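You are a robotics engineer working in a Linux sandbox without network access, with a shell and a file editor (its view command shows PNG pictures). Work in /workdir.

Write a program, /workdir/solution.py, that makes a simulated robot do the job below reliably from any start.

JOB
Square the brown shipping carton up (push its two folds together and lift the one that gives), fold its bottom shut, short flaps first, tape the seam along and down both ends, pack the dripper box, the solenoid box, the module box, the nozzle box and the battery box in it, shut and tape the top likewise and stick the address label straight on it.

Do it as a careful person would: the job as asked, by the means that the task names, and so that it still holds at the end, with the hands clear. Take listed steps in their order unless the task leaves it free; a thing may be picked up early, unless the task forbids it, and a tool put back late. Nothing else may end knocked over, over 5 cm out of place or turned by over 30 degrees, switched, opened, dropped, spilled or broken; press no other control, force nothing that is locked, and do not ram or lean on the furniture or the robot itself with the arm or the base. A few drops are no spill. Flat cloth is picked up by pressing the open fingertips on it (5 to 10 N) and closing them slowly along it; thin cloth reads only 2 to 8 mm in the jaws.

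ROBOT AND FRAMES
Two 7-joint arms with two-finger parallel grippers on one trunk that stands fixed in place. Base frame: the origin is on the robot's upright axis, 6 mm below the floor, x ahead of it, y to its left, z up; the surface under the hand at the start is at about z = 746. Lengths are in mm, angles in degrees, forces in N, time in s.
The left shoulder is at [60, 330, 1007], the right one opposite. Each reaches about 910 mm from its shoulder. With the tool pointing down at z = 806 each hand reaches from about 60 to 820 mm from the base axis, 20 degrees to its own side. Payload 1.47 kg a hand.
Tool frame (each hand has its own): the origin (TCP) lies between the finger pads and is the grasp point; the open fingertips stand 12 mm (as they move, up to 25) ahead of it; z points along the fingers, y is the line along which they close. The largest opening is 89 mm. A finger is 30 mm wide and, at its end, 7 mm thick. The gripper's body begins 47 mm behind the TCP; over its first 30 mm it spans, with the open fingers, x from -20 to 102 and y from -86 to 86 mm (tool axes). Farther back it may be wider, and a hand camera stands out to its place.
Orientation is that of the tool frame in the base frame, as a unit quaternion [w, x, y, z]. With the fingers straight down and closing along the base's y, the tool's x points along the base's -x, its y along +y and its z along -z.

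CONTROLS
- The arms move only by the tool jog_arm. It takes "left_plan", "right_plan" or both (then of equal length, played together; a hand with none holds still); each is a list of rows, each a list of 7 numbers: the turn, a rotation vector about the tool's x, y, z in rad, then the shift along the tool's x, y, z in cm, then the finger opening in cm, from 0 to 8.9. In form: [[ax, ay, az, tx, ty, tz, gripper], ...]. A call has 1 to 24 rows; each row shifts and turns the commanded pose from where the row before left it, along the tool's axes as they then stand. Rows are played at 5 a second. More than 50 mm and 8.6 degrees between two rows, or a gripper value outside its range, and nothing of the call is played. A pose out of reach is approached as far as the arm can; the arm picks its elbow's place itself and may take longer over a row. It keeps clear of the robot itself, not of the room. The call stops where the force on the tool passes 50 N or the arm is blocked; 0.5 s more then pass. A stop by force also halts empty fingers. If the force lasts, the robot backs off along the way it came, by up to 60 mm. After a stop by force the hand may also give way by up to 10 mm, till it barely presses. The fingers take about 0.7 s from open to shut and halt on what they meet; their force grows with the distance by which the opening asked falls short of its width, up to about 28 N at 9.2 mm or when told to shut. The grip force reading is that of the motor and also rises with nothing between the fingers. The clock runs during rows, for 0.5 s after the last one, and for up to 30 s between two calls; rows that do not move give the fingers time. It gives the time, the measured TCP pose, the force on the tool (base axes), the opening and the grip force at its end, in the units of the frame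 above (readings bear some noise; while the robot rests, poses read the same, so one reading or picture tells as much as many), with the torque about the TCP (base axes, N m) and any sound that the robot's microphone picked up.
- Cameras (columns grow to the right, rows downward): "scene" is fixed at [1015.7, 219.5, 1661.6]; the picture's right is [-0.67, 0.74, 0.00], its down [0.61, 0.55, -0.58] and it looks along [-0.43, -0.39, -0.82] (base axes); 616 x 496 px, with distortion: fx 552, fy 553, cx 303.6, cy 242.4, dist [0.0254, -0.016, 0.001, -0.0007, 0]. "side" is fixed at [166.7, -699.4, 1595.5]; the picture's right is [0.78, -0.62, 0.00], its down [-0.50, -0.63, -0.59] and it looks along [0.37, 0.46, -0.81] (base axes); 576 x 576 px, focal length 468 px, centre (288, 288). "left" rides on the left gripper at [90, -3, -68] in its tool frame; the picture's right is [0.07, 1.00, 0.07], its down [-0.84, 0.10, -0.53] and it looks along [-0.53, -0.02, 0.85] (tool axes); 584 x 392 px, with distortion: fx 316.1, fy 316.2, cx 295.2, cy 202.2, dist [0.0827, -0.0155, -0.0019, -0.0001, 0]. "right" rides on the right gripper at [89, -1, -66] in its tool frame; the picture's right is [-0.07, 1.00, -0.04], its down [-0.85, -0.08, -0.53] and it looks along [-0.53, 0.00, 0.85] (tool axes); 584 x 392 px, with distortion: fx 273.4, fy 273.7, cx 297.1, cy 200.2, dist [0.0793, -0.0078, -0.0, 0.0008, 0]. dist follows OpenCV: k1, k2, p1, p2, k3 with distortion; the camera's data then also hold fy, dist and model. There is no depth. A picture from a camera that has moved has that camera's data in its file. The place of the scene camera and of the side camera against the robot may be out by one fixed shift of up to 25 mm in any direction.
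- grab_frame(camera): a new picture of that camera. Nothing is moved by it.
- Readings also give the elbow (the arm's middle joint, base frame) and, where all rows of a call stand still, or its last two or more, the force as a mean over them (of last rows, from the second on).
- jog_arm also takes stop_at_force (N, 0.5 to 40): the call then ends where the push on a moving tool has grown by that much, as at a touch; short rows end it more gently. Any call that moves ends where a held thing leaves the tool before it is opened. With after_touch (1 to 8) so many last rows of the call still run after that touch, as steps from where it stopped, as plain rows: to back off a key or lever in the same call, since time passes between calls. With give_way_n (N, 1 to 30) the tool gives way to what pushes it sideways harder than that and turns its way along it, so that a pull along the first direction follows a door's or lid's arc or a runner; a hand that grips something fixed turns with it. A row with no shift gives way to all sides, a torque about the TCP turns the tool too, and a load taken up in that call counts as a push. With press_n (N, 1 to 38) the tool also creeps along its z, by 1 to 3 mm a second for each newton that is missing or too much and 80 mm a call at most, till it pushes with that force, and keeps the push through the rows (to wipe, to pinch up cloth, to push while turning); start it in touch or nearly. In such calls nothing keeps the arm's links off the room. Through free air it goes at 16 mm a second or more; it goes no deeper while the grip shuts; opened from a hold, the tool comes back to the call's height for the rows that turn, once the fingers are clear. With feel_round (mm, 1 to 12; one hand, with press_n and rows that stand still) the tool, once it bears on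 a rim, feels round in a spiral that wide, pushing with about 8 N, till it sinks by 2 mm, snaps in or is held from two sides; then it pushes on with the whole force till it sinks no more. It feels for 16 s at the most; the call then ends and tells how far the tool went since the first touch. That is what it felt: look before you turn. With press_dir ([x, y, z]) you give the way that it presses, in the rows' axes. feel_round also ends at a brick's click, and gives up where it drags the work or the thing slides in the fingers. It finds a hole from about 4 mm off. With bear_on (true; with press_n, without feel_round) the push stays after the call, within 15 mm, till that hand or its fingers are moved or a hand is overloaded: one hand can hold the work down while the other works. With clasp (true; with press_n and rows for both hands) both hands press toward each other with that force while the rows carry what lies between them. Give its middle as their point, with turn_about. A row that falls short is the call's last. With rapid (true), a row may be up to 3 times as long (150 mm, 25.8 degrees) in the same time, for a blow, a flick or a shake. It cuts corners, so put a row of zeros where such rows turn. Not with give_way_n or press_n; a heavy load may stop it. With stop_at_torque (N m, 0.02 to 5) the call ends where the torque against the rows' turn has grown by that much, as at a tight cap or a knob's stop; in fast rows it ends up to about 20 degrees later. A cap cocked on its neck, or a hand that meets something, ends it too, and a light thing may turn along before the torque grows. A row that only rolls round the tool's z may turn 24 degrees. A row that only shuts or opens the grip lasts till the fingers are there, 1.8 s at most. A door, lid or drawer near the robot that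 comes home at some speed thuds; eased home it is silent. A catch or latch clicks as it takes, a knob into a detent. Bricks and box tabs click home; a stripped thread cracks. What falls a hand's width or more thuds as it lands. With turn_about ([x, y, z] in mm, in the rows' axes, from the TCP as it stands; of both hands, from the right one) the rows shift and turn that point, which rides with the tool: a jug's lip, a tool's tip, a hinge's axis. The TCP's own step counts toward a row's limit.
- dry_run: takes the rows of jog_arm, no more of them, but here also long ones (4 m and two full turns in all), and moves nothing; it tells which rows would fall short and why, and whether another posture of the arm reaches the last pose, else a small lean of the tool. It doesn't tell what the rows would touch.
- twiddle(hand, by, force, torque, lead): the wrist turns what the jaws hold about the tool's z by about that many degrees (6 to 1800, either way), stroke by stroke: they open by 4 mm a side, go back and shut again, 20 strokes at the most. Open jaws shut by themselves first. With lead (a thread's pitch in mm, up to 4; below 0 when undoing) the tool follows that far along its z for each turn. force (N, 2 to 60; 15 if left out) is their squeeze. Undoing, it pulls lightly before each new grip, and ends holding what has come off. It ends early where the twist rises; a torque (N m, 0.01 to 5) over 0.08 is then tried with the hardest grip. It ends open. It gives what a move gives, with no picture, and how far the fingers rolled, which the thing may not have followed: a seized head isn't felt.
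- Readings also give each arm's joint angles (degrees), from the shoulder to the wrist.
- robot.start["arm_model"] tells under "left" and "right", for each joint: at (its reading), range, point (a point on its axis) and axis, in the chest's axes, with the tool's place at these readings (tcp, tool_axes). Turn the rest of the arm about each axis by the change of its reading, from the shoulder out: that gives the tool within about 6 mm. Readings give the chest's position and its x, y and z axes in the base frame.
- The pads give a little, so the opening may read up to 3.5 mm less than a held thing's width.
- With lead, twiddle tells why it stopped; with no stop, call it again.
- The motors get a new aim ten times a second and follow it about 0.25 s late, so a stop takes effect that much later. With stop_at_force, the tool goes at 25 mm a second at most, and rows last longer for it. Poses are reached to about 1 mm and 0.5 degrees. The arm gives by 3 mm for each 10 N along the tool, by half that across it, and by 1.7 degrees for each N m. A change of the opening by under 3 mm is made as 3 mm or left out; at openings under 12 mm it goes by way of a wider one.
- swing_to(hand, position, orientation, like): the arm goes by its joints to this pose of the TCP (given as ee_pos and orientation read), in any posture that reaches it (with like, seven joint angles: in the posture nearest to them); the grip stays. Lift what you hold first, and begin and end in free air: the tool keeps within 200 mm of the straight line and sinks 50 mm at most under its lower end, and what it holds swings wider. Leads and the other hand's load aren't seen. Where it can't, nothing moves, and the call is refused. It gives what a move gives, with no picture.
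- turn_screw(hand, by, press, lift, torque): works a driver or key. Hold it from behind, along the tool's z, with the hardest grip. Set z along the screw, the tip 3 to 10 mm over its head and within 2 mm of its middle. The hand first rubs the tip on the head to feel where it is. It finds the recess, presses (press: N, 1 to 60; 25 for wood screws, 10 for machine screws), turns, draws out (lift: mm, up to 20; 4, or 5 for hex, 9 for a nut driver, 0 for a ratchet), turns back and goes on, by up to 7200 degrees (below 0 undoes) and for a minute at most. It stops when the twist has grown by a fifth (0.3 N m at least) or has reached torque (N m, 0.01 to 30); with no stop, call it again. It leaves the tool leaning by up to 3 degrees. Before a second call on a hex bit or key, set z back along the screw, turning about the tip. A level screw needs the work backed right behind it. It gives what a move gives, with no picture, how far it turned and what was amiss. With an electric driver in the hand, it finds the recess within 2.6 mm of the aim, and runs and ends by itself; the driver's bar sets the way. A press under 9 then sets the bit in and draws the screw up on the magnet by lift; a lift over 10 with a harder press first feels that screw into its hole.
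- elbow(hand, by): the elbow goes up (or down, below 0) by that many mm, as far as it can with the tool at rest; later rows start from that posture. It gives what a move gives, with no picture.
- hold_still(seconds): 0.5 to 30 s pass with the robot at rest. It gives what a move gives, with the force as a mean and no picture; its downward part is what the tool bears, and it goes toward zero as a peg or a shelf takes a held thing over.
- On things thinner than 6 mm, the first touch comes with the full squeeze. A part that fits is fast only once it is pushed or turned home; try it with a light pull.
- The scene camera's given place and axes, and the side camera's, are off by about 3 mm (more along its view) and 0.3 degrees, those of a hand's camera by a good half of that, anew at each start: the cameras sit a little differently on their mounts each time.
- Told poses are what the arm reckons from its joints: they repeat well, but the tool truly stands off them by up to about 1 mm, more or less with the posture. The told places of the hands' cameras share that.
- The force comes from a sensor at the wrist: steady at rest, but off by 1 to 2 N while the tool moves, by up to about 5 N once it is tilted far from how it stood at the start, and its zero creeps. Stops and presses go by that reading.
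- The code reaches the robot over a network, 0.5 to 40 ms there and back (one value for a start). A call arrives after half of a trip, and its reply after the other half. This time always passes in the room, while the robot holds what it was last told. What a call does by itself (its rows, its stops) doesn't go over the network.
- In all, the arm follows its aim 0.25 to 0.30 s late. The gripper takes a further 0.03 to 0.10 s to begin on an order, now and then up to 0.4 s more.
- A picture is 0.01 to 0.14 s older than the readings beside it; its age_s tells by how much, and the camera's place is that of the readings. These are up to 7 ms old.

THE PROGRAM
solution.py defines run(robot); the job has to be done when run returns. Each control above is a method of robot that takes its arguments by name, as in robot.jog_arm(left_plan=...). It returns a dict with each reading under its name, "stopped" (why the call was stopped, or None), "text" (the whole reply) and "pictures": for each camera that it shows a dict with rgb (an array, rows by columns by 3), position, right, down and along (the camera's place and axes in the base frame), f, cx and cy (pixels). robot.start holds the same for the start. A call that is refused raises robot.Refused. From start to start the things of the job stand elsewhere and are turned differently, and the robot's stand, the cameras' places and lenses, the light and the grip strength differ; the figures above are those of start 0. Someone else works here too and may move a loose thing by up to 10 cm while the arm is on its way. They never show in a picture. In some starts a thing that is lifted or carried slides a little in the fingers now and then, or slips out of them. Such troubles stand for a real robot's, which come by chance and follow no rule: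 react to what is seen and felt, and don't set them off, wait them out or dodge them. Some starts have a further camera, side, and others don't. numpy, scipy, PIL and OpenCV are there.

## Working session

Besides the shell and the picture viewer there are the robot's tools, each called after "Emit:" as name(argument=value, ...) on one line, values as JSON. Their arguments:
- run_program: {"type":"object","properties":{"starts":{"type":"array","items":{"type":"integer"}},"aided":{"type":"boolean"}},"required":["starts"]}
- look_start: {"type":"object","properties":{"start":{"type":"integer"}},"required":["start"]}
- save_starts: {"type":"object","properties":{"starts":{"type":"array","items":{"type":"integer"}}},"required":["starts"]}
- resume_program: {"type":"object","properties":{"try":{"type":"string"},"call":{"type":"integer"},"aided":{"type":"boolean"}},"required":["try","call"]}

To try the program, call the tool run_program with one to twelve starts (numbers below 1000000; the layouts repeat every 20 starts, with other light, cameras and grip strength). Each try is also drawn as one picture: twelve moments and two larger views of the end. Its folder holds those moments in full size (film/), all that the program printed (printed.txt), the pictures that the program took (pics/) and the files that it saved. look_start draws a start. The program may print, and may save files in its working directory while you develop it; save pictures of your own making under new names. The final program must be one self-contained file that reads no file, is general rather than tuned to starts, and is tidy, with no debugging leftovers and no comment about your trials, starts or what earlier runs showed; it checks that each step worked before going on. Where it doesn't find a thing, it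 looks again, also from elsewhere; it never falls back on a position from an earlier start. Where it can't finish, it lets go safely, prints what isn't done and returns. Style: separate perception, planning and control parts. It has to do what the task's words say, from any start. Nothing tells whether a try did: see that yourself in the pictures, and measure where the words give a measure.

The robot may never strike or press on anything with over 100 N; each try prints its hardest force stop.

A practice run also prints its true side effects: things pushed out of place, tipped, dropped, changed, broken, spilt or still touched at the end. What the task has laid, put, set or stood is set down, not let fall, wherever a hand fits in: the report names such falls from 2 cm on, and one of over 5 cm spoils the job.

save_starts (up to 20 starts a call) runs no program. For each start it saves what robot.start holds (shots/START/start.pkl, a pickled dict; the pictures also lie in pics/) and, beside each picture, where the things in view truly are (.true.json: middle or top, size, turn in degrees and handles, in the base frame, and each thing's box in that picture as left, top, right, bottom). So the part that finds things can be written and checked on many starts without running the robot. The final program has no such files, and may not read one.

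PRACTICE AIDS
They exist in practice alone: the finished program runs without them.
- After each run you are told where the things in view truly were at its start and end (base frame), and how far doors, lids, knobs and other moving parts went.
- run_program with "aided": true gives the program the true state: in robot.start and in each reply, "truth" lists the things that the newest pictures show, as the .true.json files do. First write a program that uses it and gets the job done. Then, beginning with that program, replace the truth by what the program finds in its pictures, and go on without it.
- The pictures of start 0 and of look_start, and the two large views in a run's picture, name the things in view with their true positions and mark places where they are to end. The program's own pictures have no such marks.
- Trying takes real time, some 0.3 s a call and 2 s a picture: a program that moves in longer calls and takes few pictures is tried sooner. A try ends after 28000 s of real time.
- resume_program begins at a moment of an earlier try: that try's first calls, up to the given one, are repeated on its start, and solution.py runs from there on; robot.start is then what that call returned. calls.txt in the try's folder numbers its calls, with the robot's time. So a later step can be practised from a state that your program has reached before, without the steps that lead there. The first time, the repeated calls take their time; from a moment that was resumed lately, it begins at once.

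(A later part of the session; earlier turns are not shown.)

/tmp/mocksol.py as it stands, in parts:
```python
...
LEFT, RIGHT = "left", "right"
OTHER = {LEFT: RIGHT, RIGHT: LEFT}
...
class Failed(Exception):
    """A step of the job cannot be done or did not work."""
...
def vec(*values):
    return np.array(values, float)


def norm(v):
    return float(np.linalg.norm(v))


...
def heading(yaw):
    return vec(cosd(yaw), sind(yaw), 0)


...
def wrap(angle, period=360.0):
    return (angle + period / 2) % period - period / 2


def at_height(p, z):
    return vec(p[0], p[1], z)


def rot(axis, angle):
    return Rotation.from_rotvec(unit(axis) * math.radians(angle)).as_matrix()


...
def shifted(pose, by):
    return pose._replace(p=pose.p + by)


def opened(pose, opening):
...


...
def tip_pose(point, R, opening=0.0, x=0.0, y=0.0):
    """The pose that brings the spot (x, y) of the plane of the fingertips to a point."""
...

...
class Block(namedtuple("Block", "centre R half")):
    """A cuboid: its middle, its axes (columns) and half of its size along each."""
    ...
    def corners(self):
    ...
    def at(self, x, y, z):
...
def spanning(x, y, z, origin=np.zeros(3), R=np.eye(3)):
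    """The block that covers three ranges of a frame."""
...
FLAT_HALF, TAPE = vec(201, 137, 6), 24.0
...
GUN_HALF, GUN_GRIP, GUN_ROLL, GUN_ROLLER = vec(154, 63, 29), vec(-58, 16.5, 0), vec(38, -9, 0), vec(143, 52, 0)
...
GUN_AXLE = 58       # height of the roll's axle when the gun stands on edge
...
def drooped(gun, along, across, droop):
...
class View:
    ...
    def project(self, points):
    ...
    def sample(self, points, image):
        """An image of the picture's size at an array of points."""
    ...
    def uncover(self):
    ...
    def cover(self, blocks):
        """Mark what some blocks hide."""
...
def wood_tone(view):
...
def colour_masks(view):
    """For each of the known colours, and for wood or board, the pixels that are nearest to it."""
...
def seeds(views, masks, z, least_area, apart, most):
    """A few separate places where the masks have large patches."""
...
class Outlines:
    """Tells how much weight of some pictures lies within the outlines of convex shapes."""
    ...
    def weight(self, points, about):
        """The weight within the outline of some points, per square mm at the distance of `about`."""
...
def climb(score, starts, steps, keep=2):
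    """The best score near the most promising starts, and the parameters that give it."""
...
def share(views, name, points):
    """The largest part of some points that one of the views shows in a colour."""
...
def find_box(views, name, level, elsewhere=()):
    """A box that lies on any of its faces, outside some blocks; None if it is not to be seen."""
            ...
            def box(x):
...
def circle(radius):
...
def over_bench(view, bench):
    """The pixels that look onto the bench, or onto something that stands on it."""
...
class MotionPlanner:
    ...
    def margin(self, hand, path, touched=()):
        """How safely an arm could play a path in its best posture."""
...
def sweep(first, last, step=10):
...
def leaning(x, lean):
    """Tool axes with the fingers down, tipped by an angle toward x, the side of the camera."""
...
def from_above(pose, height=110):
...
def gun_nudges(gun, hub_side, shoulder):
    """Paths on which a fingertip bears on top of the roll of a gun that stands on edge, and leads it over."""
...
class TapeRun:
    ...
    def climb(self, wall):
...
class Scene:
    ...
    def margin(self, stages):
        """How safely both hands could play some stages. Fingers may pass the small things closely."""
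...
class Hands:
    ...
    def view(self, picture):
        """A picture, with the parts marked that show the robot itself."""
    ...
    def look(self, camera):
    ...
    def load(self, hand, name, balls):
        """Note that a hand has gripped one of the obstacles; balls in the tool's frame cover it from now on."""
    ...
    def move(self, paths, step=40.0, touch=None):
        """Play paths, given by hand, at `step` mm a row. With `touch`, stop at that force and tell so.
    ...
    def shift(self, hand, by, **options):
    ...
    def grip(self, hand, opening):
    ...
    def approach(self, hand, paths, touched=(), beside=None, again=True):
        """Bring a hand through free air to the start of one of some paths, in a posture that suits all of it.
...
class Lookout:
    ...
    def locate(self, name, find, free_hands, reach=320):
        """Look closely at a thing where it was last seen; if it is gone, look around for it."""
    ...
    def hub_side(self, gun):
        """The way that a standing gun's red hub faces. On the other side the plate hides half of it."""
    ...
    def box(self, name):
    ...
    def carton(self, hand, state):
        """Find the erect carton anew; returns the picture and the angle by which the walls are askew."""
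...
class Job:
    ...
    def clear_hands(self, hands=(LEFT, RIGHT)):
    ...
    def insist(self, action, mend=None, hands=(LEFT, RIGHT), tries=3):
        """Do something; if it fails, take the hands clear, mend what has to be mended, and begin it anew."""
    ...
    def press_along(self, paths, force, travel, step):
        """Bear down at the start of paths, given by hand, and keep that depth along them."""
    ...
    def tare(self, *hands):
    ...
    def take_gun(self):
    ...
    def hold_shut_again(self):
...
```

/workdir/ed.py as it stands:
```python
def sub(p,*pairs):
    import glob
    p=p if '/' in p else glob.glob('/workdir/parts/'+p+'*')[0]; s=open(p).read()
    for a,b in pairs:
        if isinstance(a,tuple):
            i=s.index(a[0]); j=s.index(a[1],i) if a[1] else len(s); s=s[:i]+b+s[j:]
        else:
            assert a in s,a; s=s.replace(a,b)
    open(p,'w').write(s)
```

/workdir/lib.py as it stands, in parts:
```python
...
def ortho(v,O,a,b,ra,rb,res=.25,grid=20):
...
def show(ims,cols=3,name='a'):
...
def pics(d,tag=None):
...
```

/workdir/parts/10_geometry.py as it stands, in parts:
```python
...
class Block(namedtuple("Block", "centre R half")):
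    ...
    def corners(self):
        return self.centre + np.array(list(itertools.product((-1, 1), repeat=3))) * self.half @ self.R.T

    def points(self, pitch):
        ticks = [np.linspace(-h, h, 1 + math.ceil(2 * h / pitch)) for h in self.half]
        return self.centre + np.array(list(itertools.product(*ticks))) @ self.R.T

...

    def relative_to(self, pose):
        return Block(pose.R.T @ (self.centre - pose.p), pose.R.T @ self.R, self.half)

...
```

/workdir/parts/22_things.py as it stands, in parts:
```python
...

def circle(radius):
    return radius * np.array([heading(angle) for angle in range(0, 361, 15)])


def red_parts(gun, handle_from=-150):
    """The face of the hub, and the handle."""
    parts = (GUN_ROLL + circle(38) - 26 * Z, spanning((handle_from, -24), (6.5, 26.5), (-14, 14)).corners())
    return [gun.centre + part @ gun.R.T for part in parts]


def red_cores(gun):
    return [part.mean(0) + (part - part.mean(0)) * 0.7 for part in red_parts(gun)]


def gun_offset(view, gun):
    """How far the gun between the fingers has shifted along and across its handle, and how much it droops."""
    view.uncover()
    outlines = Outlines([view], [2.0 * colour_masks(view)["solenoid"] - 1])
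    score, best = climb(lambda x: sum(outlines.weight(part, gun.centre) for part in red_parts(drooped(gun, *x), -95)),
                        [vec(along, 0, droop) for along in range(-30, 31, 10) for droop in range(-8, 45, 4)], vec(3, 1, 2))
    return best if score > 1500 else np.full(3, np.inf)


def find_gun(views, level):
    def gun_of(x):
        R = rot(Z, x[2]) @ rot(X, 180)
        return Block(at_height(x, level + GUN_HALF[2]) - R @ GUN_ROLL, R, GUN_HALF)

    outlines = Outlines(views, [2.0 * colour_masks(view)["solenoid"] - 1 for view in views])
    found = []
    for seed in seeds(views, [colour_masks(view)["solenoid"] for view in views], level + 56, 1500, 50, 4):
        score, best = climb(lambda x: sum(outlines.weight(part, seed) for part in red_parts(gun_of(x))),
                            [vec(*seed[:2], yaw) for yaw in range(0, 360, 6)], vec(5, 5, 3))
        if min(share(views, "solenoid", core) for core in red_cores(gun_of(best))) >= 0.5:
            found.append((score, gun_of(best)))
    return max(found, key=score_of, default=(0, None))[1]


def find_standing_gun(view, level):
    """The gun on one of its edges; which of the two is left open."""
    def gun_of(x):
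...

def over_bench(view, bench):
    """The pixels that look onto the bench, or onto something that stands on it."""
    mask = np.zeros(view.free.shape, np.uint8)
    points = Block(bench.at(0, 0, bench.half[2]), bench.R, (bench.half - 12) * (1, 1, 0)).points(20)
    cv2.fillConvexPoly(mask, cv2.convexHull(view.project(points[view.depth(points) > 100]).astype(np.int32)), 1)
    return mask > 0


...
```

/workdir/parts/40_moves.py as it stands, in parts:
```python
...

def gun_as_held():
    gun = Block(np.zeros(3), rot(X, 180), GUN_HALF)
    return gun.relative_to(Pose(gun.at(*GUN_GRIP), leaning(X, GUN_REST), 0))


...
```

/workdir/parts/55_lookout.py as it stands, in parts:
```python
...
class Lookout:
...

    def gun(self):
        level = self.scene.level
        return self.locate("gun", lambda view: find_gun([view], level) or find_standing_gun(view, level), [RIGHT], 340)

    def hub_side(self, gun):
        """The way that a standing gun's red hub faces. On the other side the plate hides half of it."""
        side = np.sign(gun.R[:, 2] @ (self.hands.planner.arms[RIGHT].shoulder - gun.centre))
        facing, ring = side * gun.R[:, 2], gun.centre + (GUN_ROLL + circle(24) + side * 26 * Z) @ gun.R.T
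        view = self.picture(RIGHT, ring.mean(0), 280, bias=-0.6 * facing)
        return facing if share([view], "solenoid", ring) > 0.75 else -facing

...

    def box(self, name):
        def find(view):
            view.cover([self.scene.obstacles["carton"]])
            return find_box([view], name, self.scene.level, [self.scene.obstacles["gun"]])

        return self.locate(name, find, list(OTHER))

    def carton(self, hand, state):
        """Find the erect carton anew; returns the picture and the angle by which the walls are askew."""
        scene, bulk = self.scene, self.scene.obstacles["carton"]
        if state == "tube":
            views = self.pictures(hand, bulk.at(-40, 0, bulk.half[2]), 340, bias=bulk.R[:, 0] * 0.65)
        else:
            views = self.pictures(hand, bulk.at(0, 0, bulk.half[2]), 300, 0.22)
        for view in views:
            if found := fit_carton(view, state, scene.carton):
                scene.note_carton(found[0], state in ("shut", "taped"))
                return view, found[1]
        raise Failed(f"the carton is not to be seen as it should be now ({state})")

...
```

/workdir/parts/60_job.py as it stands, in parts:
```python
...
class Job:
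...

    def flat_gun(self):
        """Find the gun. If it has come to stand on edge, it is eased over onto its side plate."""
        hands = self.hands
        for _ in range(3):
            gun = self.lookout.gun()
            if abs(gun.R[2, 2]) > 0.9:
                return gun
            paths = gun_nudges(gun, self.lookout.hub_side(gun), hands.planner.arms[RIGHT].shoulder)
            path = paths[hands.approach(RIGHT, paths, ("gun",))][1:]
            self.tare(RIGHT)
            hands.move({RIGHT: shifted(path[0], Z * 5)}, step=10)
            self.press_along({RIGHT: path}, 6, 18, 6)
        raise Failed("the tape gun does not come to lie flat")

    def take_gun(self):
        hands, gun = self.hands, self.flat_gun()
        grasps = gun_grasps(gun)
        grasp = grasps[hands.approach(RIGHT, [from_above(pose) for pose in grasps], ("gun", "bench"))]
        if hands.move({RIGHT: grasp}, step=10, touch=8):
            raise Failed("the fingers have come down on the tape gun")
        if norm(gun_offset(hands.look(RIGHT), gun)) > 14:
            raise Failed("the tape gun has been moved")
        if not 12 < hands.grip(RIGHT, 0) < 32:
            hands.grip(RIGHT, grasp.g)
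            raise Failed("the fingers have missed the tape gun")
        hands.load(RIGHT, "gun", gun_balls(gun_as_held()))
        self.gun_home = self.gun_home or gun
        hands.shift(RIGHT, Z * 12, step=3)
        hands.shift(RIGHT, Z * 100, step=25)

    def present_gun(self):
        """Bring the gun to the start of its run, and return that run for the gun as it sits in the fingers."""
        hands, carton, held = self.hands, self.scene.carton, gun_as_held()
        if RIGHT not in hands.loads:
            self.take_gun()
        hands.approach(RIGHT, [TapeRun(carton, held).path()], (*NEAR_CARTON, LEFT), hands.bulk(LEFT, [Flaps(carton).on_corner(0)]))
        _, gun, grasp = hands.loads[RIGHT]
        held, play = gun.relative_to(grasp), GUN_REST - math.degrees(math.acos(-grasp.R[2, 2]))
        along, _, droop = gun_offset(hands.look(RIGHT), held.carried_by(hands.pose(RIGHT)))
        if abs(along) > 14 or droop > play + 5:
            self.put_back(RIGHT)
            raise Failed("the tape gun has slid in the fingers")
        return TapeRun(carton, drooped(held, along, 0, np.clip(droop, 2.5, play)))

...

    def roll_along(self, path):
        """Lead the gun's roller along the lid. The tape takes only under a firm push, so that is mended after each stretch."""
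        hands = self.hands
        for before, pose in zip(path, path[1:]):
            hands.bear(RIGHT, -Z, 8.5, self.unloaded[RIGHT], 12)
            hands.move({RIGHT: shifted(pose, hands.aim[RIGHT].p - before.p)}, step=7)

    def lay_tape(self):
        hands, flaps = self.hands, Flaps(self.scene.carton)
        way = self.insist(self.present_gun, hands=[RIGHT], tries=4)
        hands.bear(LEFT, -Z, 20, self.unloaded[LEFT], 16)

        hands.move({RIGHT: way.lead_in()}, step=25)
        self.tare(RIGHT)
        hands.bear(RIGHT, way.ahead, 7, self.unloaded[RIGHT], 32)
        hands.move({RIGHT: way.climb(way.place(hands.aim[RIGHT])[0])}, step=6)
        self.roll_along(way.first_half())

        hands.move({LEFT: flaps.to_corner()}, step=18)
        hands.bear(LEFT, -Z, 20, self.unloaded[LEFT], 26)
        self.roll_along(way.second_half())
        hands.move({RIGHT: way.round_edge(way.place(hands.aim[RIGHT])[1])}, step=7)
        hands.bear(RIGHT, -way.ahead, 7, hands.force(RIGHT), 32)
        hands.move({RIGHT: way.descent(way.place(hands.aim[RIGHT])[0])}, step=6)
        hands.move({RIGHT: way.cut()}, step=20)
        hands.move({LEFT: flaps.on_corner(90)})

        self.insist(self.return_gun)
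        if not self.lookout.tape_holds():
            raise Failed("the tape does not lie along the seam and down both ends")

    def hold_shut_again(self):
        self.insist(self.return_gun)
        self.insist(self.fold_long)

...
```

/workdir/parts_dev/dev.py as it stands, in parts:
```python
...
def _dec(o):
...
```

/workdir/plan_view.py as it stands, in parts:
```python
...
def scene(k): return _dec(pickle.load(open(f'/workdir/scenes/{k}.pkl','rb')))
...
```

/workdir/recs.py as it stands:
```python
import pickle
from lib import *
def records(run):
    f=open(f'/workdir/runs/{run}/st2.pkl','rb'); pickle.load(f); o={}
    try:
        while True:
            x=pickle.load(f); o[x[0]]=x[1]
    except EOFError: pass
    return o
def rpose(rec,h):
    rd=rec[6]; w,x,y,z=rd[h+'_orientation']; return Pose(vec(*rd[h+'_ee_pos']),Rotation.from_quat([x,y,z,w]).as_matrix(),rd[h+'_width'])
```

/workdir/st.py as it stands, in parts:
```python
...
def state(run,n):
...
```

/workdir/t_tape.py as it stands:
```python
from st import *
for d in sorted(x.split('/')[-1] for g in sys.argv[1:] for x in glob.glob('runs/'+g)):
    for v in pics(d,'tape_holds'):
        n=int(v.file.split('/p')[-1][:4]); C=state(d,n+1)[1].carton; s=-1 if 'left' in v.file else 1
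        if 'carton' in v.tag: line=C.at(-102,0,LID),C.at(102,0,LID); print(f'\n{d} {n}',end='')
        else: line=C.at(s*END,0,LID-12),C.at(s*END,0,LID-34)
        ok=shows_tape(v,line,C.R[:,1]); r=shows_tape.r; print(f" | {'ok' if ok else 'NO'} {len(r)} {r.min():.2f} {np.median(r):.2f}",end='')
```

```bash
cd /workdir; python3 t_tape.py '066*'; echo; python3 tforce.py '066_start70'; python3 t_droop.py '066*'; python3 hist.py 066_start73 420 430 'red*'; W=90 ./tr 066_73 421 428; python3 -c "
from st import *
n=lambda v:int(v.file.split('/p')[-1][:4])
A=[v for v in pics('066_start71') if n(v)>349][:2]
B=[v for v in pics('066_start73') if n(v)>426][:7]
print([n(v) for v in A+B]); print(state('066_start73',427)[1].obstacles['gun'].centre, state('066_start73',427)[1].bench)
m=colour_masks(A[1]); M=np.dstack([m['battery'],m['wood'],m['tape']]).astype(np.uint8)*255
show([v.rgb for v in A]+[M]+[v.rgb for v in B[:1]+B[2:]],3)"
```

```text
066_start69 167
066 70 129 lean28 >-34:5.9 -86,21:7.7 -61,21:7.5 -39,21:7.4 -14,21:8.5 9,21:9.2 24,20:8.7 36,20:8.4 49,19:7.7 62,18:7.4 75,17:7.2 88,16:6.9 102,14:5.4 141,-15:0.0>-16:5.8 133,-39:5.3
066 70 404 lean36 >-38:6.0 -85,15:7.7 -61,15:7.9 -38,15:7.9 -14,16:7.9 10,15:8.3 23,15:6.4>15:8.4 35,14:8.4 48,13:7.3 60,13:7.5 72,12:7.0 86,11:5.8>11:7.4 99,10:6.4 139,-17:0.4>-17:5.7 131,-41:4.8
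066 69 108 lean 44 first [0.1 0.4 1.5] now [-1.5 -0.2  4.4] true droop 3.4 true shift [ 1.3 -1.3 -0.8] [90, 90, 90]
066 69 392 lean 44 first [-0.6  0.   1.2] now [ 0.1 -0.5  5. ] true droop 3.6 true shift [ 3.2 -1.5 -0.1] [91, 91, 91]
066 70 127 lean 28 first [-0.5 -1.3  1.9] now [-0.1  0.4 12.6] true droop 15.4 true shift [ 3.1 -0.3  1.4] [92, 92, 93]
066 70 402 lean 36 first [-1.7 -1.1  2.7] now [0.3 0.3 7.9] true droop 9.8 true shift [ 3.  -1.2  0.6] [91, 92, 92]
066 71 129 lean 44 first [ 1.6 -2.1  3. ] now [-0.7 -1.4  8.2] true droop 4.5 true shift [ 4.1 -0.4  1.9] [48, 0, 0]
066 71 150 lean 44 first [ 0.8 -0.3  2.9] now [ 1.  -1.3  7.4] true droop 3.6 true shift [ 4.2 -1.1  1.4] [91, 92, 92]
066 73 110 lean 44 first [ 2.3 -0.4  0.5] now [1.3 0.6 4.7] true droop 3.6 true shift [ 0.8 -0.5  0.7] [92, 92, 91]
066 73 375 lean 44 first [1.1 0.3 0.3] now [-0.5  0.4  4.3] true droop 3.6 true shift [-0.4 -0.3  0.5] [91, 91, 91]
420 rtg=[470, -1, 1049] y-84.0 t90
421 rtg=[489, -236, 1073] y-81.0 t90
422 rtg=[490, -236, 1073] y-81.0 t90
423 rtg=[564, -250, 1060] y45.0 t93
424 rtg=[644, -278, 1029] y30.0 t73
425 rtg=[700, -339, 975] y8.0 t40
426 rtg=[596, -458, 777] y47.0 t174
427 rtg=[596, -459, 776] y46.0 t176
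429 rtg=[594, -458, 776] y46.0 t175
430 rtg=[593, -457, 776] y46.0 t174
#421 t728 lay_tape.move | r [ 487.4 -214.2 1130.6] F[ 0.1 -0.1 -4.3] w22.0 
#422 t729 lay_tape.move | l [545.9 -41.3 960. ] F[-0.2 0.7 -0.7] w0.0 
#423 t731 swing put_on_bench.reach | r [ 555. -256.7 1120.4] F[ 0.3 -0.4 -4.8] w22.0 
#424 t733 swing put_on_bench.reach | r [ 611. -304.1 1074.5] F[ 0.4 -0.3 -5. ] w22.0 
#425 t735 swing put_on_bench.reach | r [ 645.2 -360.4 993.7] F[ 0.4 0. -5. ] w22.0 
#426 t737 swing put_on_bench.reach | r [ 648.2 -404.3 924. ] F[ 0.5 -1.7 -2.4] w0.0 {'stop
#427 t738 clear_hands.withdraw | l [ 545.4 -41.3 1019. ] F[-0.3 0.6 -0.7] w0.0 
#428 t740 clear_hands.withdraw | r [ 648. -403.8 1017.1] F[ 0.4 -0.2 -0.6] w0.0 
[351, 360, 431, 433, 435, 437, 440, 443, 445]
[ 708.3 -402.2  777.6] Block(centre=array([695.3, -56.1, 698.6]), R=array([[ 1. , -0.2,  0. ],
       [ 0.2,  1. ,  0. ],
       [ 0. ,  0. ,  1. ]]), half=array([365., 700.,  50.]))Traceback (most recent call last):
  File "/workdir/t_tape.py", line 7, in <module>
    ok=shows_tape(v,line,C.R[:,1]); r=shows_tape.r; print(f" | {'ok' if ok else 'NO'} {len(r)} {r.min():.2f} {np.median(r):.2f}",end='')
                                      ^^^^^^^^^^^^
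AttributeError: 'function' object has no attribute 'r'
```

View /workdir/v/a.png

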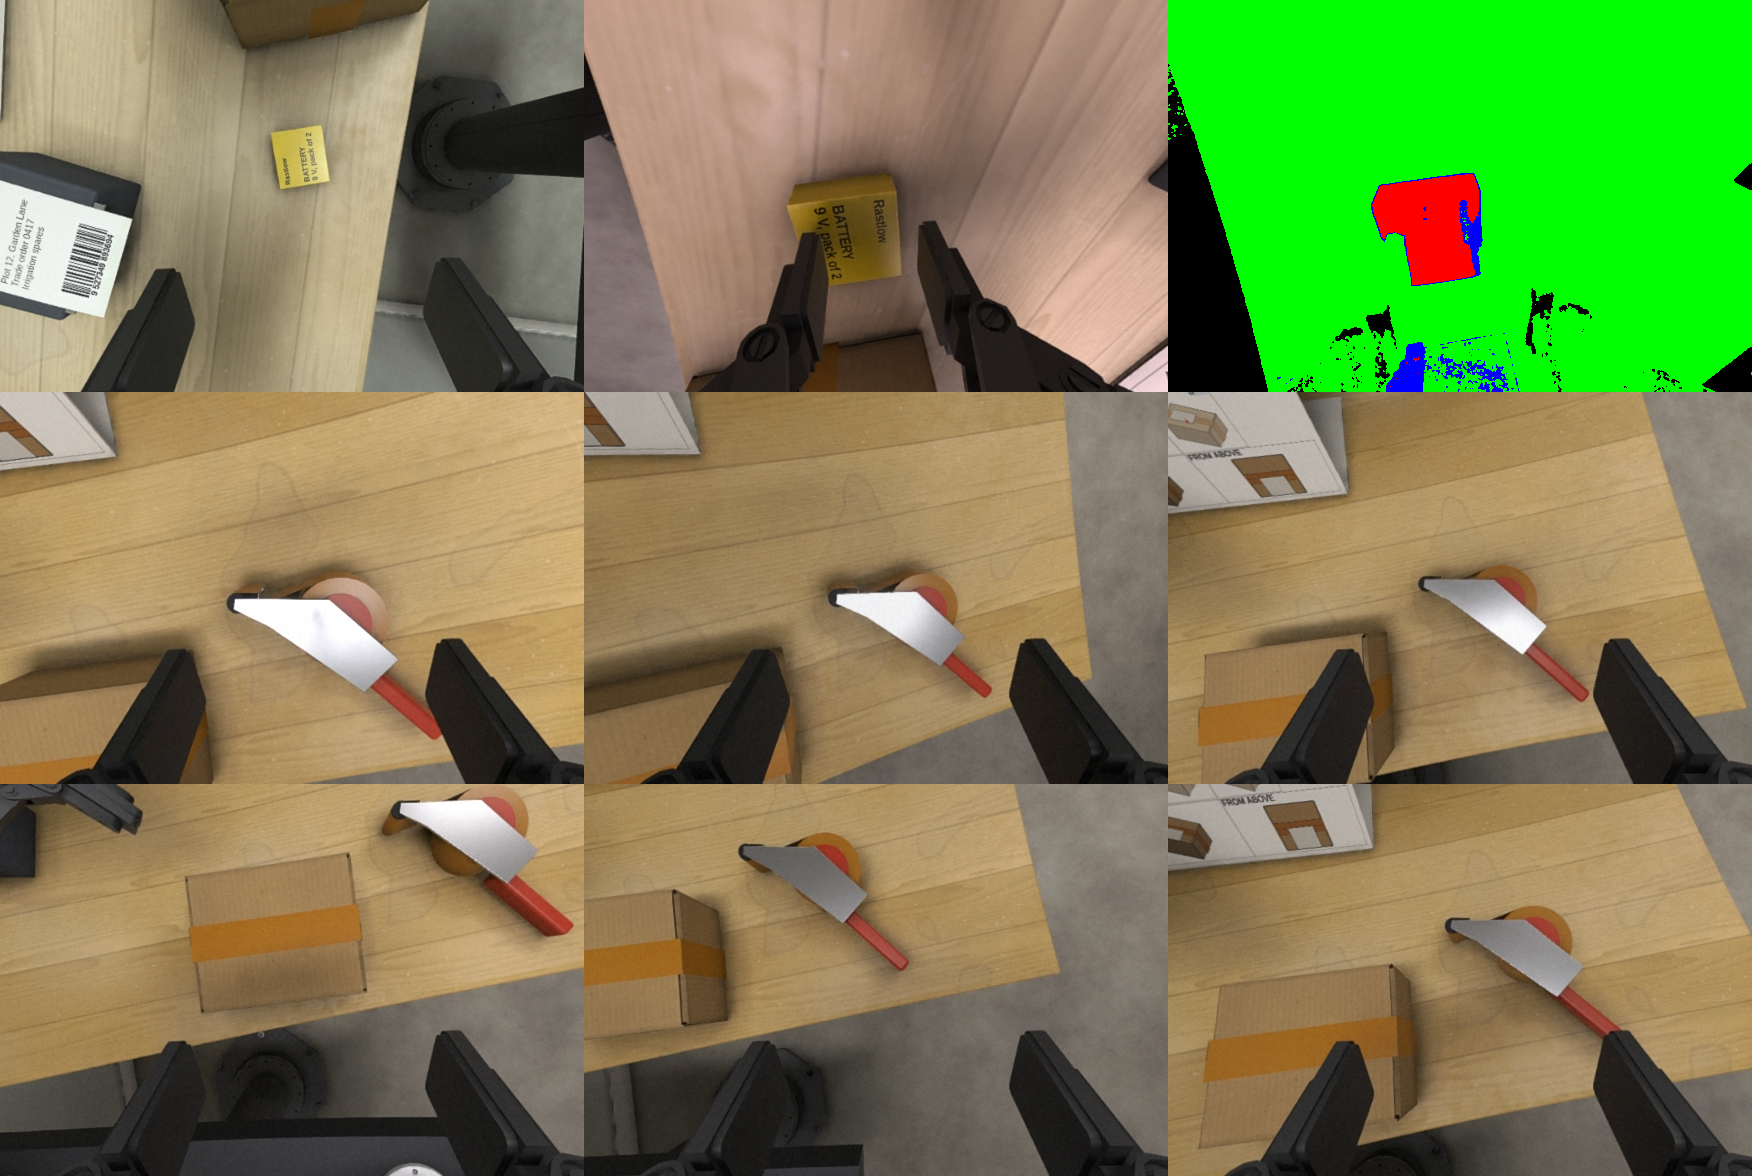

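```bash
cd /workdir; W=90 ./tr 066_71 357 359; python3 -c "
from st import *
n=lambda v:int(v.file.split('/p')[-1][:4])
h,c=state('066_start71',360); print(c.obstacles['battery'],c.level,h.T['battery box'])
v=[v for v in pics('066_start71') if n(v)==351][0]; print(v.position)
B=[v for v in pics('066_start73') if n(v) in (431,443)]
h,c=state('066_start73',431); print(h.T['red tape gun'],c.level, h.planner.arms[RIGHT].limits.T)
show([ortho(v,vec(593,-457,805),heading(46),-heading(136),(-170,170),(-80,80),.4) for v in B],2)"
```

```text
#357 t653 lift_box.reach | r [558. 36.1 918.8] F[-0.4 -0.6 0.7] w43.2 
#358 t654 lift_box.move | r [557.4 35.2 858.6] F[-0.3 -0.5 0.8] w43.2 
#359 t656 lift_box.move | r [556.9 35.4 808.7] F[-0.3 -0.5 0.9] w43.2 
Block(centre=array([558.4,  28.6, 777.6]), R=array([[-0.1, -1. ,  0. ],
       [ 1. , -0.1,  0. ],
       [ 0. ,  0. ,  1. ]]), half=array([26.4, 10.8, 29.3])) 748.2266670768726 {'name': 'battery box', 'centre': [548.0, 26.0, 759.0], 'size': [59.0, 53.0, 21.0], 'yaw': -83.0, 'tilt': 0, 'foot_top_z': [749.0, 770.0]}
[ 553.    29.6 1075.6]
{'name': 'red tape gun', 'centre': [593.0, -457.0, 776.0], 'size': [307.0, 125.0, 58.0], 'yaw': 46.0, 'tilt': 174, 'foot_top_z': [734.0, 818.0], 'handles': [[516.0, -512.0, 770.0]]} 748.6266670768726 [[-175. -116. -175.   -3. -175.  -95. -175.]
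 [ 175.  118.  175.  181.  175.  178.  175.]]
```

View /workdir/v/a.png

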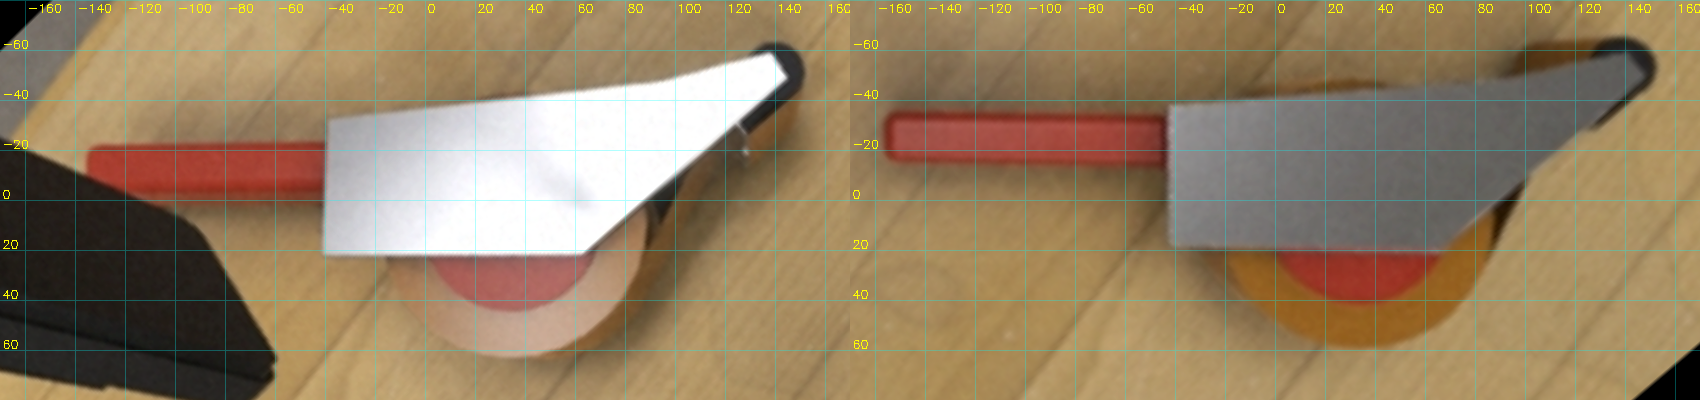

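```bash
cd /workdir; python3 -c "
from st import *
n=lambda v:int(v.file.split('/p')[-1][:4])
o=[]
for v in [v for v in pics('066_start71','close_look') if n(v)>349][:3]:
    c=v.project(vec(548,26,770)).astype(int); s=np.s_[c[1]-50:c[1]+50,c[0]-50:c[0]+50]
    m=colour_masks(v); M=np.dstack([m['battery'],m['wood'],m['tape']]).astype(np.uint8)*255
    o+=[cv2.resize(x[s],None,fx=2.5,fy=2.5,interpolation=0) for x in (v.rgb,M)]
    np.set_printoptions(precision=2); print(v.file[-15:],wood_tone(v),v.sample(np.array([vec(548+d,26,770) for d in (-22,-10,10,22)]),v.tones).tolist().__repr__()[:0], v.sample(np.array([vec(548+d,2,770) for d in (-18,0,22)]),v.tones).ravel())
show(o,6)"
```

```text
/p0351_left.pkl [5.05 0.07 0.21]  [5.19 0.06 0.57 5.04 0.08 0.77 4.99 0.08 0.74]
p0365_right.pkl [5.06 0.2  0.14]  [5.27 0.18 0.42 5.12 0.2  0.67 4.97 0.22 0.91]
p0373_right.pkl [5.05 0.2  0.14]  [5.29 0.17 0.38 5.13 0.2  0.64 4.99 0.22 0.88]
```

View /workdir/v/a.png

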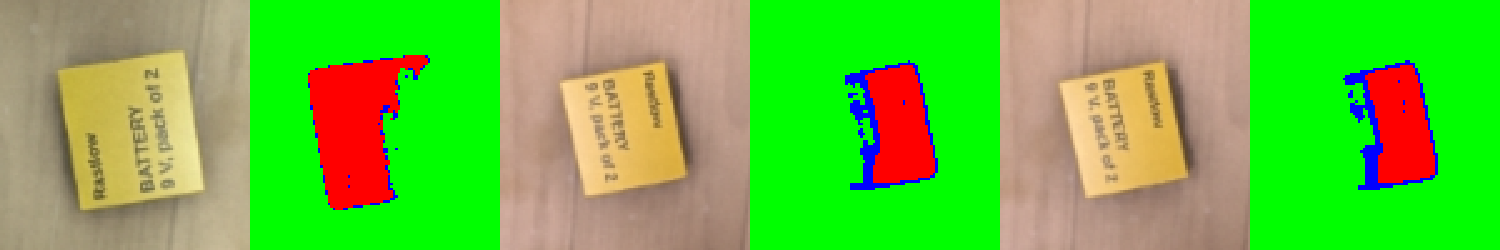

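```bash
cd /workdir && python3 - <<'E'
from ed import sub
sub('55',(('    def box(self, name):','    def carton(self'),'''    def box(self, name):
        """Glare can wash out a box's colour, so it is fitted to two pictures from different sides."""
        views = []

        def find(view):
            view.cover([self.scene.obstacles["carton"]])
            views.append(view)
            return len(views) > 1 and find_box(views[-2:], name, self.scene.level, [self.scene.obstacles["gun"]])

        return self.locate(name, find, list(OTHER))

'''),
(('    def gun(self):','    def hub_side('),'''    def gun(self):
        def find(view):
            return next(filter(None, (find_gun([view], self.scene.level, rest) for rest in GUN_RESTS)), None)

        return self.locate("gun", find, [RIGHT], 340)

'''))
sub('22',(('def circle(','def over_bench('),'''def circle(radius):
    return radius * np.array([heading(angle) for angle in range(0, 360, 15)])


# Parts of the tape gun by colour and outline, and the ways that it can rest: its attitude,
# the height of the roll's axle, and the parts that tell.
GUN_HUB = "solenoid", GUN_ROLL + circle(38) - 26 * Z
GUN_TAPE = "tape", np.vstack([GUN_ROLL + circle(55) + side * TAPE * Z for side in (-1, 1)])
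GUN_PLATE = "grey", np.array([(-41, -21, 28), (64, -21, 28), (143, 52, 28), (-41, 35, 28)])
GUN_HANDLE, GUN_NECK, GUN_BUTT = (("solenoid", spanning(x, (6.5, 26.5), (-14, 14)).corners())
                                  for x in ((-150, -24), (-95, -24), (-150, -45)))
GUN_RESTS = {"flat": (rot(X, 180), GUN_HALF[2], (GUN_HUB, GUN_HANDLE)),
             "upside down": (np.eye(3), GUN_HALF[2], (GUN_BUTT, GUN_PLATE)),
             "on edge": (rot(Y, -12) @ rot(X, -90), GUN_AXLE, (GUN_TAPE, GUN_HANDLE))}


def colour_outlines(views, name):
    return Outlines(views, [2.0 * colour_masks(view)[name] - 1 for view in views])


def gun_offset(view, gun):
    """How far the gun between the fingers has shifted along and across its handle, and how much it droops."""
    view.uncover()
    red = colour_outlines([view], "solenoid")
    score, best = climb(lambda x: sum(red.weight(drooped(gun, *x).outward(part), gun.centre) for _, part in (GUN_HUB, GUN_NECK)),
                        [vec(along, 0, droop) for along in range(-30, 31, 10) for droop in range(-8, 45, 4)], vec(3, 1, 2))
    return best if score > 1500 else np.full(3, np.inf)


def find_gun(views, level, rest="flat"):
    """The tape gun as it rests in a given way. For one on edge, which edge is left open."""
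    attitude, height, parts = GUN_RESTS[rest]
    outlines = {colour: colour_outlines(views, colour) for colour, _ in parts}
    main_colour, middle = parts[0][0], parts[0][1].mean(0)
    z = level + height + attitude[2] @ (middle - GUN_ROLL)

    def gun_of(x):
        R = rot(Z, x[2]) @ attitude
        return Block(at_height(x, z) - R @ middle, R, GUN_HALF)

    found = []
    for seed in seeds(views, [colour_masks(view)[main_colour] for view in views], z, 1300, 50, 4):
        score, best = climb(lambda x: sum(outlines[colour].weight(gun_of(x).outward(part), seed) for colour, part in parts),
                            [vec(*seed[:2], yaw) for yaw in range(0, 360, 6)], vec(5, 5, 3))
        gun = gun_of(best)
        if all(share(views, colour, gun.outward(np.linspace(part.mean(0), part, 6)[1:5])) > 0.6 for colour, part in parts):
            found.append((score, gun))
    return max(found, key=score_of, default=(0, None))[1]


'''))
sub('10',('''    def relative_to(self, pose):''','''    def outward(self, points):
        """Points of the block's own frame in the frame that it is given in."""
        return self.centre + points @ self.R.T

    def relative_to(self, pose):'''),
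('return self.centre + np.array(list(itertools.product((-1, 1), repeat=3))) * self.half @ self.R.T','return self.outward(np.array(list(itertools.product((-1, 1), repeat=3))) * self.half)'),
('return self.centre + np.array(list(itertools.product(*ticks))) @ self.R.T','return self.outward(np.array(list(itertools.product(*ticks))))'))
sub('55',('gun.centre + (GUN_ROLL + circle(24) + side * 26 * Z) @ gun.R.T','gun.outward(GUN_ROLL + circle(24) + side * 26 * Z)'))
sub('40',('def gun_as_held():','''def gun_flips(gun, home):
    """Paths that right a gun which lies upside down: to its handle's end, up and about, and down at its home.

    Lifted by that end, it swivels in the fingers till it hangs; it is then laid down nose first.
    """
    start, end = gun.at(-105, GUN_GRIP[1], -10), home.at(-105, GUN_GRIP[1], 0)
    first, last = leaning(-gun.R[:, 0], -20), leaning(home.R[:, 0], 44)
    reach = from_above(opened(tip_pose(start, first), 50))
    land = [tip_pose(end + home.R[:, 0] * ahead + Z * up, last) for ahead, up in ((110, 265), (70, 230), (30, 205), (0, 160), (0, -12))]
    shortest = wrap(home.yaw - gun.yaw - 180)
    for ahead, turn in itertools.product((80, 0), (shortest, shortest - math.copysign(360, shortest))):
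        top = start + gun.R[:, 0] * ahead + Z * 275
        about = [tip_pose(top, leaning(-heading(gun.yaw + angle), 0)) for angle in sweep(0, turn, 60)]
        yield reach, [tip_pose(start + Z * 120, first), tip_pose(top, first), *about, land[0]], land[1:]


def gun_as_held():'''))
sub('60',(('    def flat_gun(self','    def take_gun('),'''    def ease_gun_over(self, gun):
        hands = self.hands
        paths = gun_nudges(gun, self.lookout.hub_side(gun), hands.planner.arms[RIGHT].shoulder)
        path = paths[hands.approach(RIGHT, paths, ("gun",))][1:]
        self.tare(RIGHT)
        hands.move({RIGHT: shifted(path[0], Z * 5)}, step=10)
        self.press_along({RIGHT: path}, 6, 18, 6)

    def turn_gun_over(self, gun):
        hands, flips = self.hands, list(gun_flips(gun, self.gun_home))
        reach, lift, land = flips[hands.approach(RIGHT, [sum(flip, []) for flip in flips], ("gun", "bench"))]
        self.grip_gun(reach[-1])
        hands.move({RIGHT: lift}, step=14)
        hands.move({RIGHT: land}, step=10, touch=11)
        hands.grip(RIGHT, reach[-1].g)
        hands.shift(RIGHT, Z * 100, step=20)

    def flat_gun(self):
        """Find the gun. If a fall has left it on edge or upside down, it is first laid on its side plate."""
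        for _ in range(3):
            gun = self.lookout.gun()
            if gun.R[2, 2] < -0.5:
                return gun
            if not self.gun_home:
                break
            (self.turn_gun_over if gun.R[2, 2] > 0.5 else self.ease_gun_over)(gun)
        raise Failed("the tape gun does not lie flat")

    def grip_gun(self, grasp, gun=None):
        """Go down to a grasp and close on the handle; if the gun is given, look first whether it is still there."""
        hands = self.hands
        if hands.move({RIGHT: grasp}, step=10, touch=8):
            raise Failed("the fingers have come down on the tape gun")
        if gun and norm(gun_offset(hands.look(RIGHT), gun)) > 14:
            raise Failed("the tape gun has been moved")
        if not 12 < hands.grip(RIGHT, 0) < 32:
            hands.grip(RIGHT, grasp.g)
            raise Failed("the fingers have missed the tape gun")

'''),
(('''        if hands.move({RIGHT: grasp}, step=10, touch=8):
            raise Failed("the fingers have come down on the tape gun")
        if norm(gun_offset''','        hands.load(RIGHT, "gun"'),'        self.grip_gun(grasp, gun)\n'),
('droop > play + 5','droop > play + 6.5'),
('''        self.insist(self.return_gun)
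        if not self''','''        self.tidy_gun()
        if not self'''),
('''    def hold_shut_again(self):
        self.insist(self.return_gun)''','''    def hold_shut_again(self):
        self.tidy_gun()'''),
('    def roll_along(','''    def tidy_gun(self):
        """Put the gun back. If it is out of the hand but cannot be brought to its place, the job can still go on."""
        try:
            self.insist(self.return_gun, tries=4)
        except Failed as trouble:
            if RIGHT in self.hands.loads:
                raise
            print(f"not done: put the tape gun back ({trouble})")
            self.clear_hands()

    def roll_along('''))
E
grep -n "red_parts\|red_cores" parts/*.py parts_dev/*.py *.py | grep -v solution | cut -c1-120
cat > t_gun.py <<'E'
from st import *
import time
for d in sorted(x.split('/')[-1] for g in sys.argv[1:] for x in glob.glob('runs/'+g)):
    o=[]; k=0
    for v in pics(d,'gun')[:22]:
        n=int(v.file.split('/p')[-1][:4]); h,c=state(d,n); t=h.T['red tape gun']
        r=[(k,find_gun([v],c.level,k)) for k in GUN_RESTS]
        o.append(f"t{t['tilt']:.0f}:"+'+'.join(f"{k[0]}{norm((g.centre-t['centre'])[:2]):.0f}/{wrap(g.yaw-t['yaw']):.0f}" for k,g in r if g))
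    print(d,*o)
E
python3 t_gun.py '066*' 064_start63 '061*' '057*'
```

```text
057_start54 t0:f1/1 t0:f1/1 t0:f1/1 t0:f0/0
057_start55 t0:f2/0 t0:f2/0 t0:f1/0 t0:f3/1
057_start56 t0:f1/1 t0:f3/1
057_start57 t0:f2/0 t0:f2/0 t0:f2/0 t0:f1/1
061_start40 t0:f2/1+u220/179 t0:f2/0+u219/180 t0:f2/0+u221/-179 t0:f2/0+u225/-180
061_start41 t0:f1/-0 t0:f2/0
061_start58
061_start59 t0:f1/0 t0:f1/1 t0:f0/1 t0:f1/0
064_start63 t90:o5/0 t90:o38/-0 t90:o22/-2 t90: t90:o3/0 t90: t90:o2/-0 t90:o1/1 t0:f3/1+u131/44 t0:f2/1+u140/61 t0:f1/1
066_start69 t0:f3/0 t0:f4/0 t0:f3/0 t0:f4/0Traceback (most recent call last):
  File "/workdir/t_gun.py", line 6, in <module>
    n=int(v.file.split('/p')[-1][:4]); h,c=state(d,n); t=h.T['red tape gun']
                                                         ~~~^^^^^^^^^^^^^^^^
KeyError: 'red tape gun'
```

```bash
cd /workdir; python3 - <<'E'
from ed import sub
sub('22',('GUN_TAPE = ','GUN_HUB_BACK = "solenoid", GUN_ROLL + circle(38)[14:23] + 24 * Z\nGUN_TAPE = '),
('(GUN_BUTT, GUN_PLATE)','(GUN_BUTT, GUN_PLATE, GUN_HUB_BACK)'))
E
sed -i "s/t=h.T\['red tape gun'\]/t=h.T.get('red tape gun')\n        if not t: continue/" t_gun.py; python3 t_gun.py '066_start73' 064_start63 061_start40; python3 -c "
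from st import *
n=lambda v:int(v.file.split('/p')[-1][:4])
o=[]
for v in pics('064_start63','gun')[:6]:
    t=state('064_start63',n(v))[0].T['red tape gun']; c=np.maximum(v.project(vec(*t['centre'])).astype(int),140); s=np.s_[c[1]-140:c[1]+140,c[0]-140:c[0]+140]
    m=colour_masks(v); M=np.dstack([m['solenoid']|m['battery'],m['wood']|m['battery'],m['tape']]).astype(np.uint8)*255
    o+=[x[s] for x in (v.rgb,M)]
show(o,6)"
```

```text
061_start40 t0:f2/1 t0:f2/0 t0:f2/0 t0:f2/0
064_start63 t90:o5/0 t90:o38/-0 t90:o22/-2 t90: t90:o3/0 t90: t90:o2/-0 t90:o1/1 t0:f3/1 t0:f2/1 t0:f1/1
066_start73 t0:f2/-0 t0:f2/0 t0:f1/0 t174:u1/0 t174:u0/1 t174:u3/-0 t174:u3/-1 t174:u1/-3 t174:u3/-1 t174: t174: t176:u2/-0 t176:u1/1 t176:u2/-1 t176:u6/-1 t176:u4/-4 t176:u7/-1 t176: t176: t175:u3/0 t175:u3/1 t175:u3/-1
```

View /workdir/v/a.png

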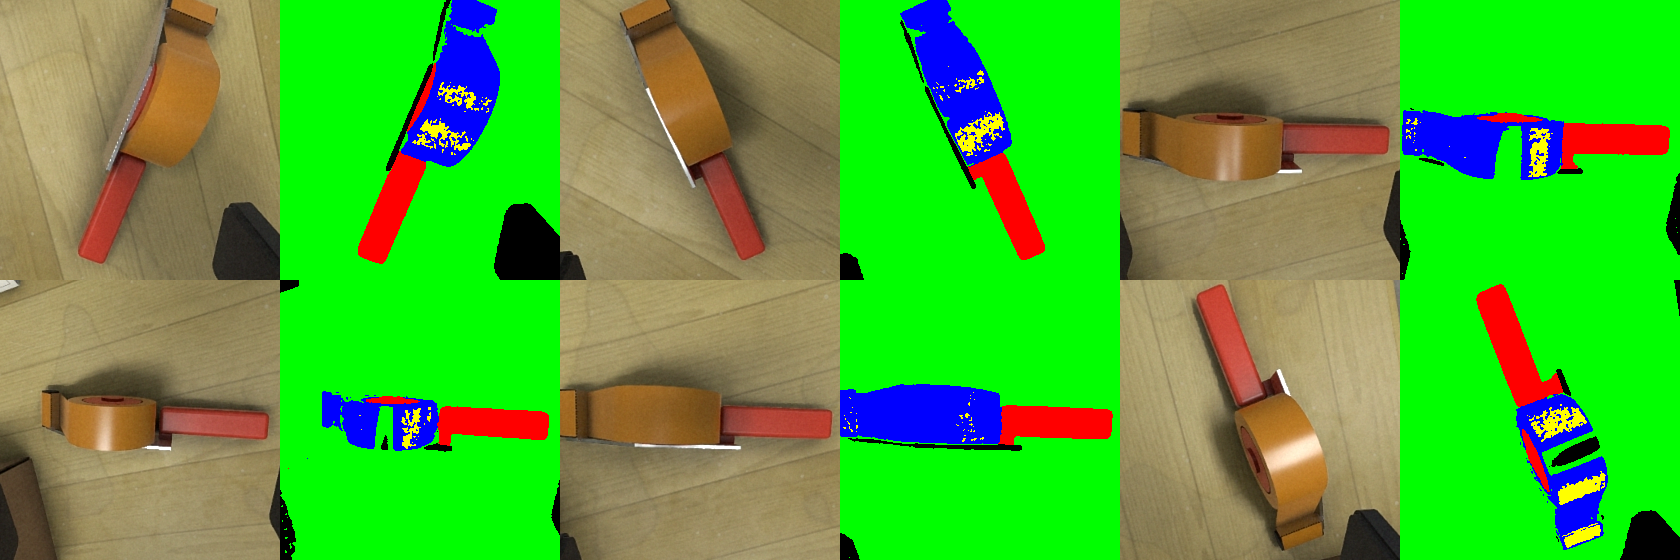

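```bash
cd /workdir && python3 - <<'E'
from ed import sub
sub('22',('GUN_TAPE = "tape"','GUN_TAPE = "orange"'),('''        view.masks["white"] =''','''        view.masks["orange"] = view.masks["tape"] | view.masks["battery"]
        view.masks["white"] ='''))
E
python3 t_gun.py 064_start63 063_start63; python3 -c "
from st import *
from st import _dec
from recs import *
h,c=state('066_start73',431); P=h.planner; home=_dec(records('066_start73')[431])[7][0]['gun_home']; print(home.centre,home.yaw)
v=[v for v in pics('066_start73') if '0431' in v.file][0]; g=find_gun([v],c.level,'upside down'); c.obstacles['gun']=g
print([round(P.margin(RIGHT,sum(f,[]),('gun','bench'))) for f in gun_flips(g,home)])
# all layouts: gun upside down near its home
rng=np.random.default_rng(0)
for d in sorted(x.split('/')[-1] for s in ('057*','061*','062*','066*') for x in glob.glob('runs/'+s)):
    h,c=state(d,75); home=c.obstacles['gun']; P=h.planner; o=[]
    for k in range(3):
        g=Block(home.centre+vec(*rng.normal(0,45,2),0),rot(Z,home.yaw+rng.normal(0,25)),GUN_HALF); c.obstacles['gun']=g
        o.append([round(P.margin(RIGHT,sum(f,[]),('gun','bench'))) for f in gun_flips(g,home)])
    print(d,home.centre[:2],round(home.yaw),o)
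"
```

```text
063_start63 t90:o5/0 t90:o4/0 t90:o4/0 t90:o4/0 t90:o3/-0 t90:o4/0 t90:o4/0 t90:o4/1
064_start63 t90:o5/0 t90:o4/0 t90: t90:o1/0 t90:o3/0 t90: t90:o2/-0 t90:o1/0 t0:f3/1 t0:f2/1 t0:f1/1
[ 703.1 -432.1  777.6] -25.506009587727142
[42, 0, 44, 0]
057_start54 [ 390.2 -571.8] 42 [[46, 0, 45, 0], [48, 0, 46, 0], [0, 41, 0, 40]]
057_start55 [ 425.1 -529.2] -63 [[0, 0, 0, 0], [0, 0, 0, 0], [0, 0, 0, 0]]
057_start56 [ 660.3 -306.5] 82 [[0, 35, 0, 42], [1, 0, 0, 0], [0, 28, 0, 41]]
057_start57 [ 408.9 -630. ] 16 [[42, 0, 42, 0], [1, 39, 0, 39], [42, 0, 42, 0]]
061_start40 [ 434.1 -678.3] -9 [[37, 0, 37, 0], [32, 0, 35, 0], [35, 0, 38, 0]]
061_start41 [ 453.1 -585.3] -35 [[0, 0, 0, 0], [0, 0, 0, 0], [0, 0, 0, 0]]
061_start58 [ 392.3 -745.2] 48 [[32, 0, 32, 0], [0, 32, 0, 32], [0, 0, 0, 0]]
061_start59 [ 635.5 -368.1] 18 [[18, 0, 22, 0], [11, 0, 12, 0], [25, 0, 30, 0]]
062_start44 [ 438.2 -553.7] -26 [[0, 0, 0, 0], [0, 0, 0, 0], [0, 0, 0, 0]]
062_start47 [ 557.  -486.7] 19 [[30, 28, 30, 26], [39, 0, 39, 0], [37, 0, 39, 0]]
062_start49 [ 467.7 -636.9] -31 [[21, 0, 21, 0], [13, 0, 14, 0], [19, 0, 20, 0]]
062_start63 [ 631.  -430.6] 71 [[47, 0, 42, 0], [29, 0, 0, 0], [46, 0, 40, 0]]
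066_start69 [ 468.3 -637.8] -31 [[2, 0, 2, 0], [8, 22, 0, 16], [21, 0, 21, 0]]
066_start70 [ 791.3 -447.7] -21 [[0, 0, 0, 0], [0, 0, 0, 0], [0, 0, 19, 0]]
066_start71 [ 596.3 -587.2] 8 [[16, 27, 19, 42], [40, 0, 41, 0], [1, 33, 6, 43]]
066_start73 [ 702.2 -430.5] -25 [[0, 0, 0, 0], [0, 0, 0, 0], [0, 0, 0, 0]]
```

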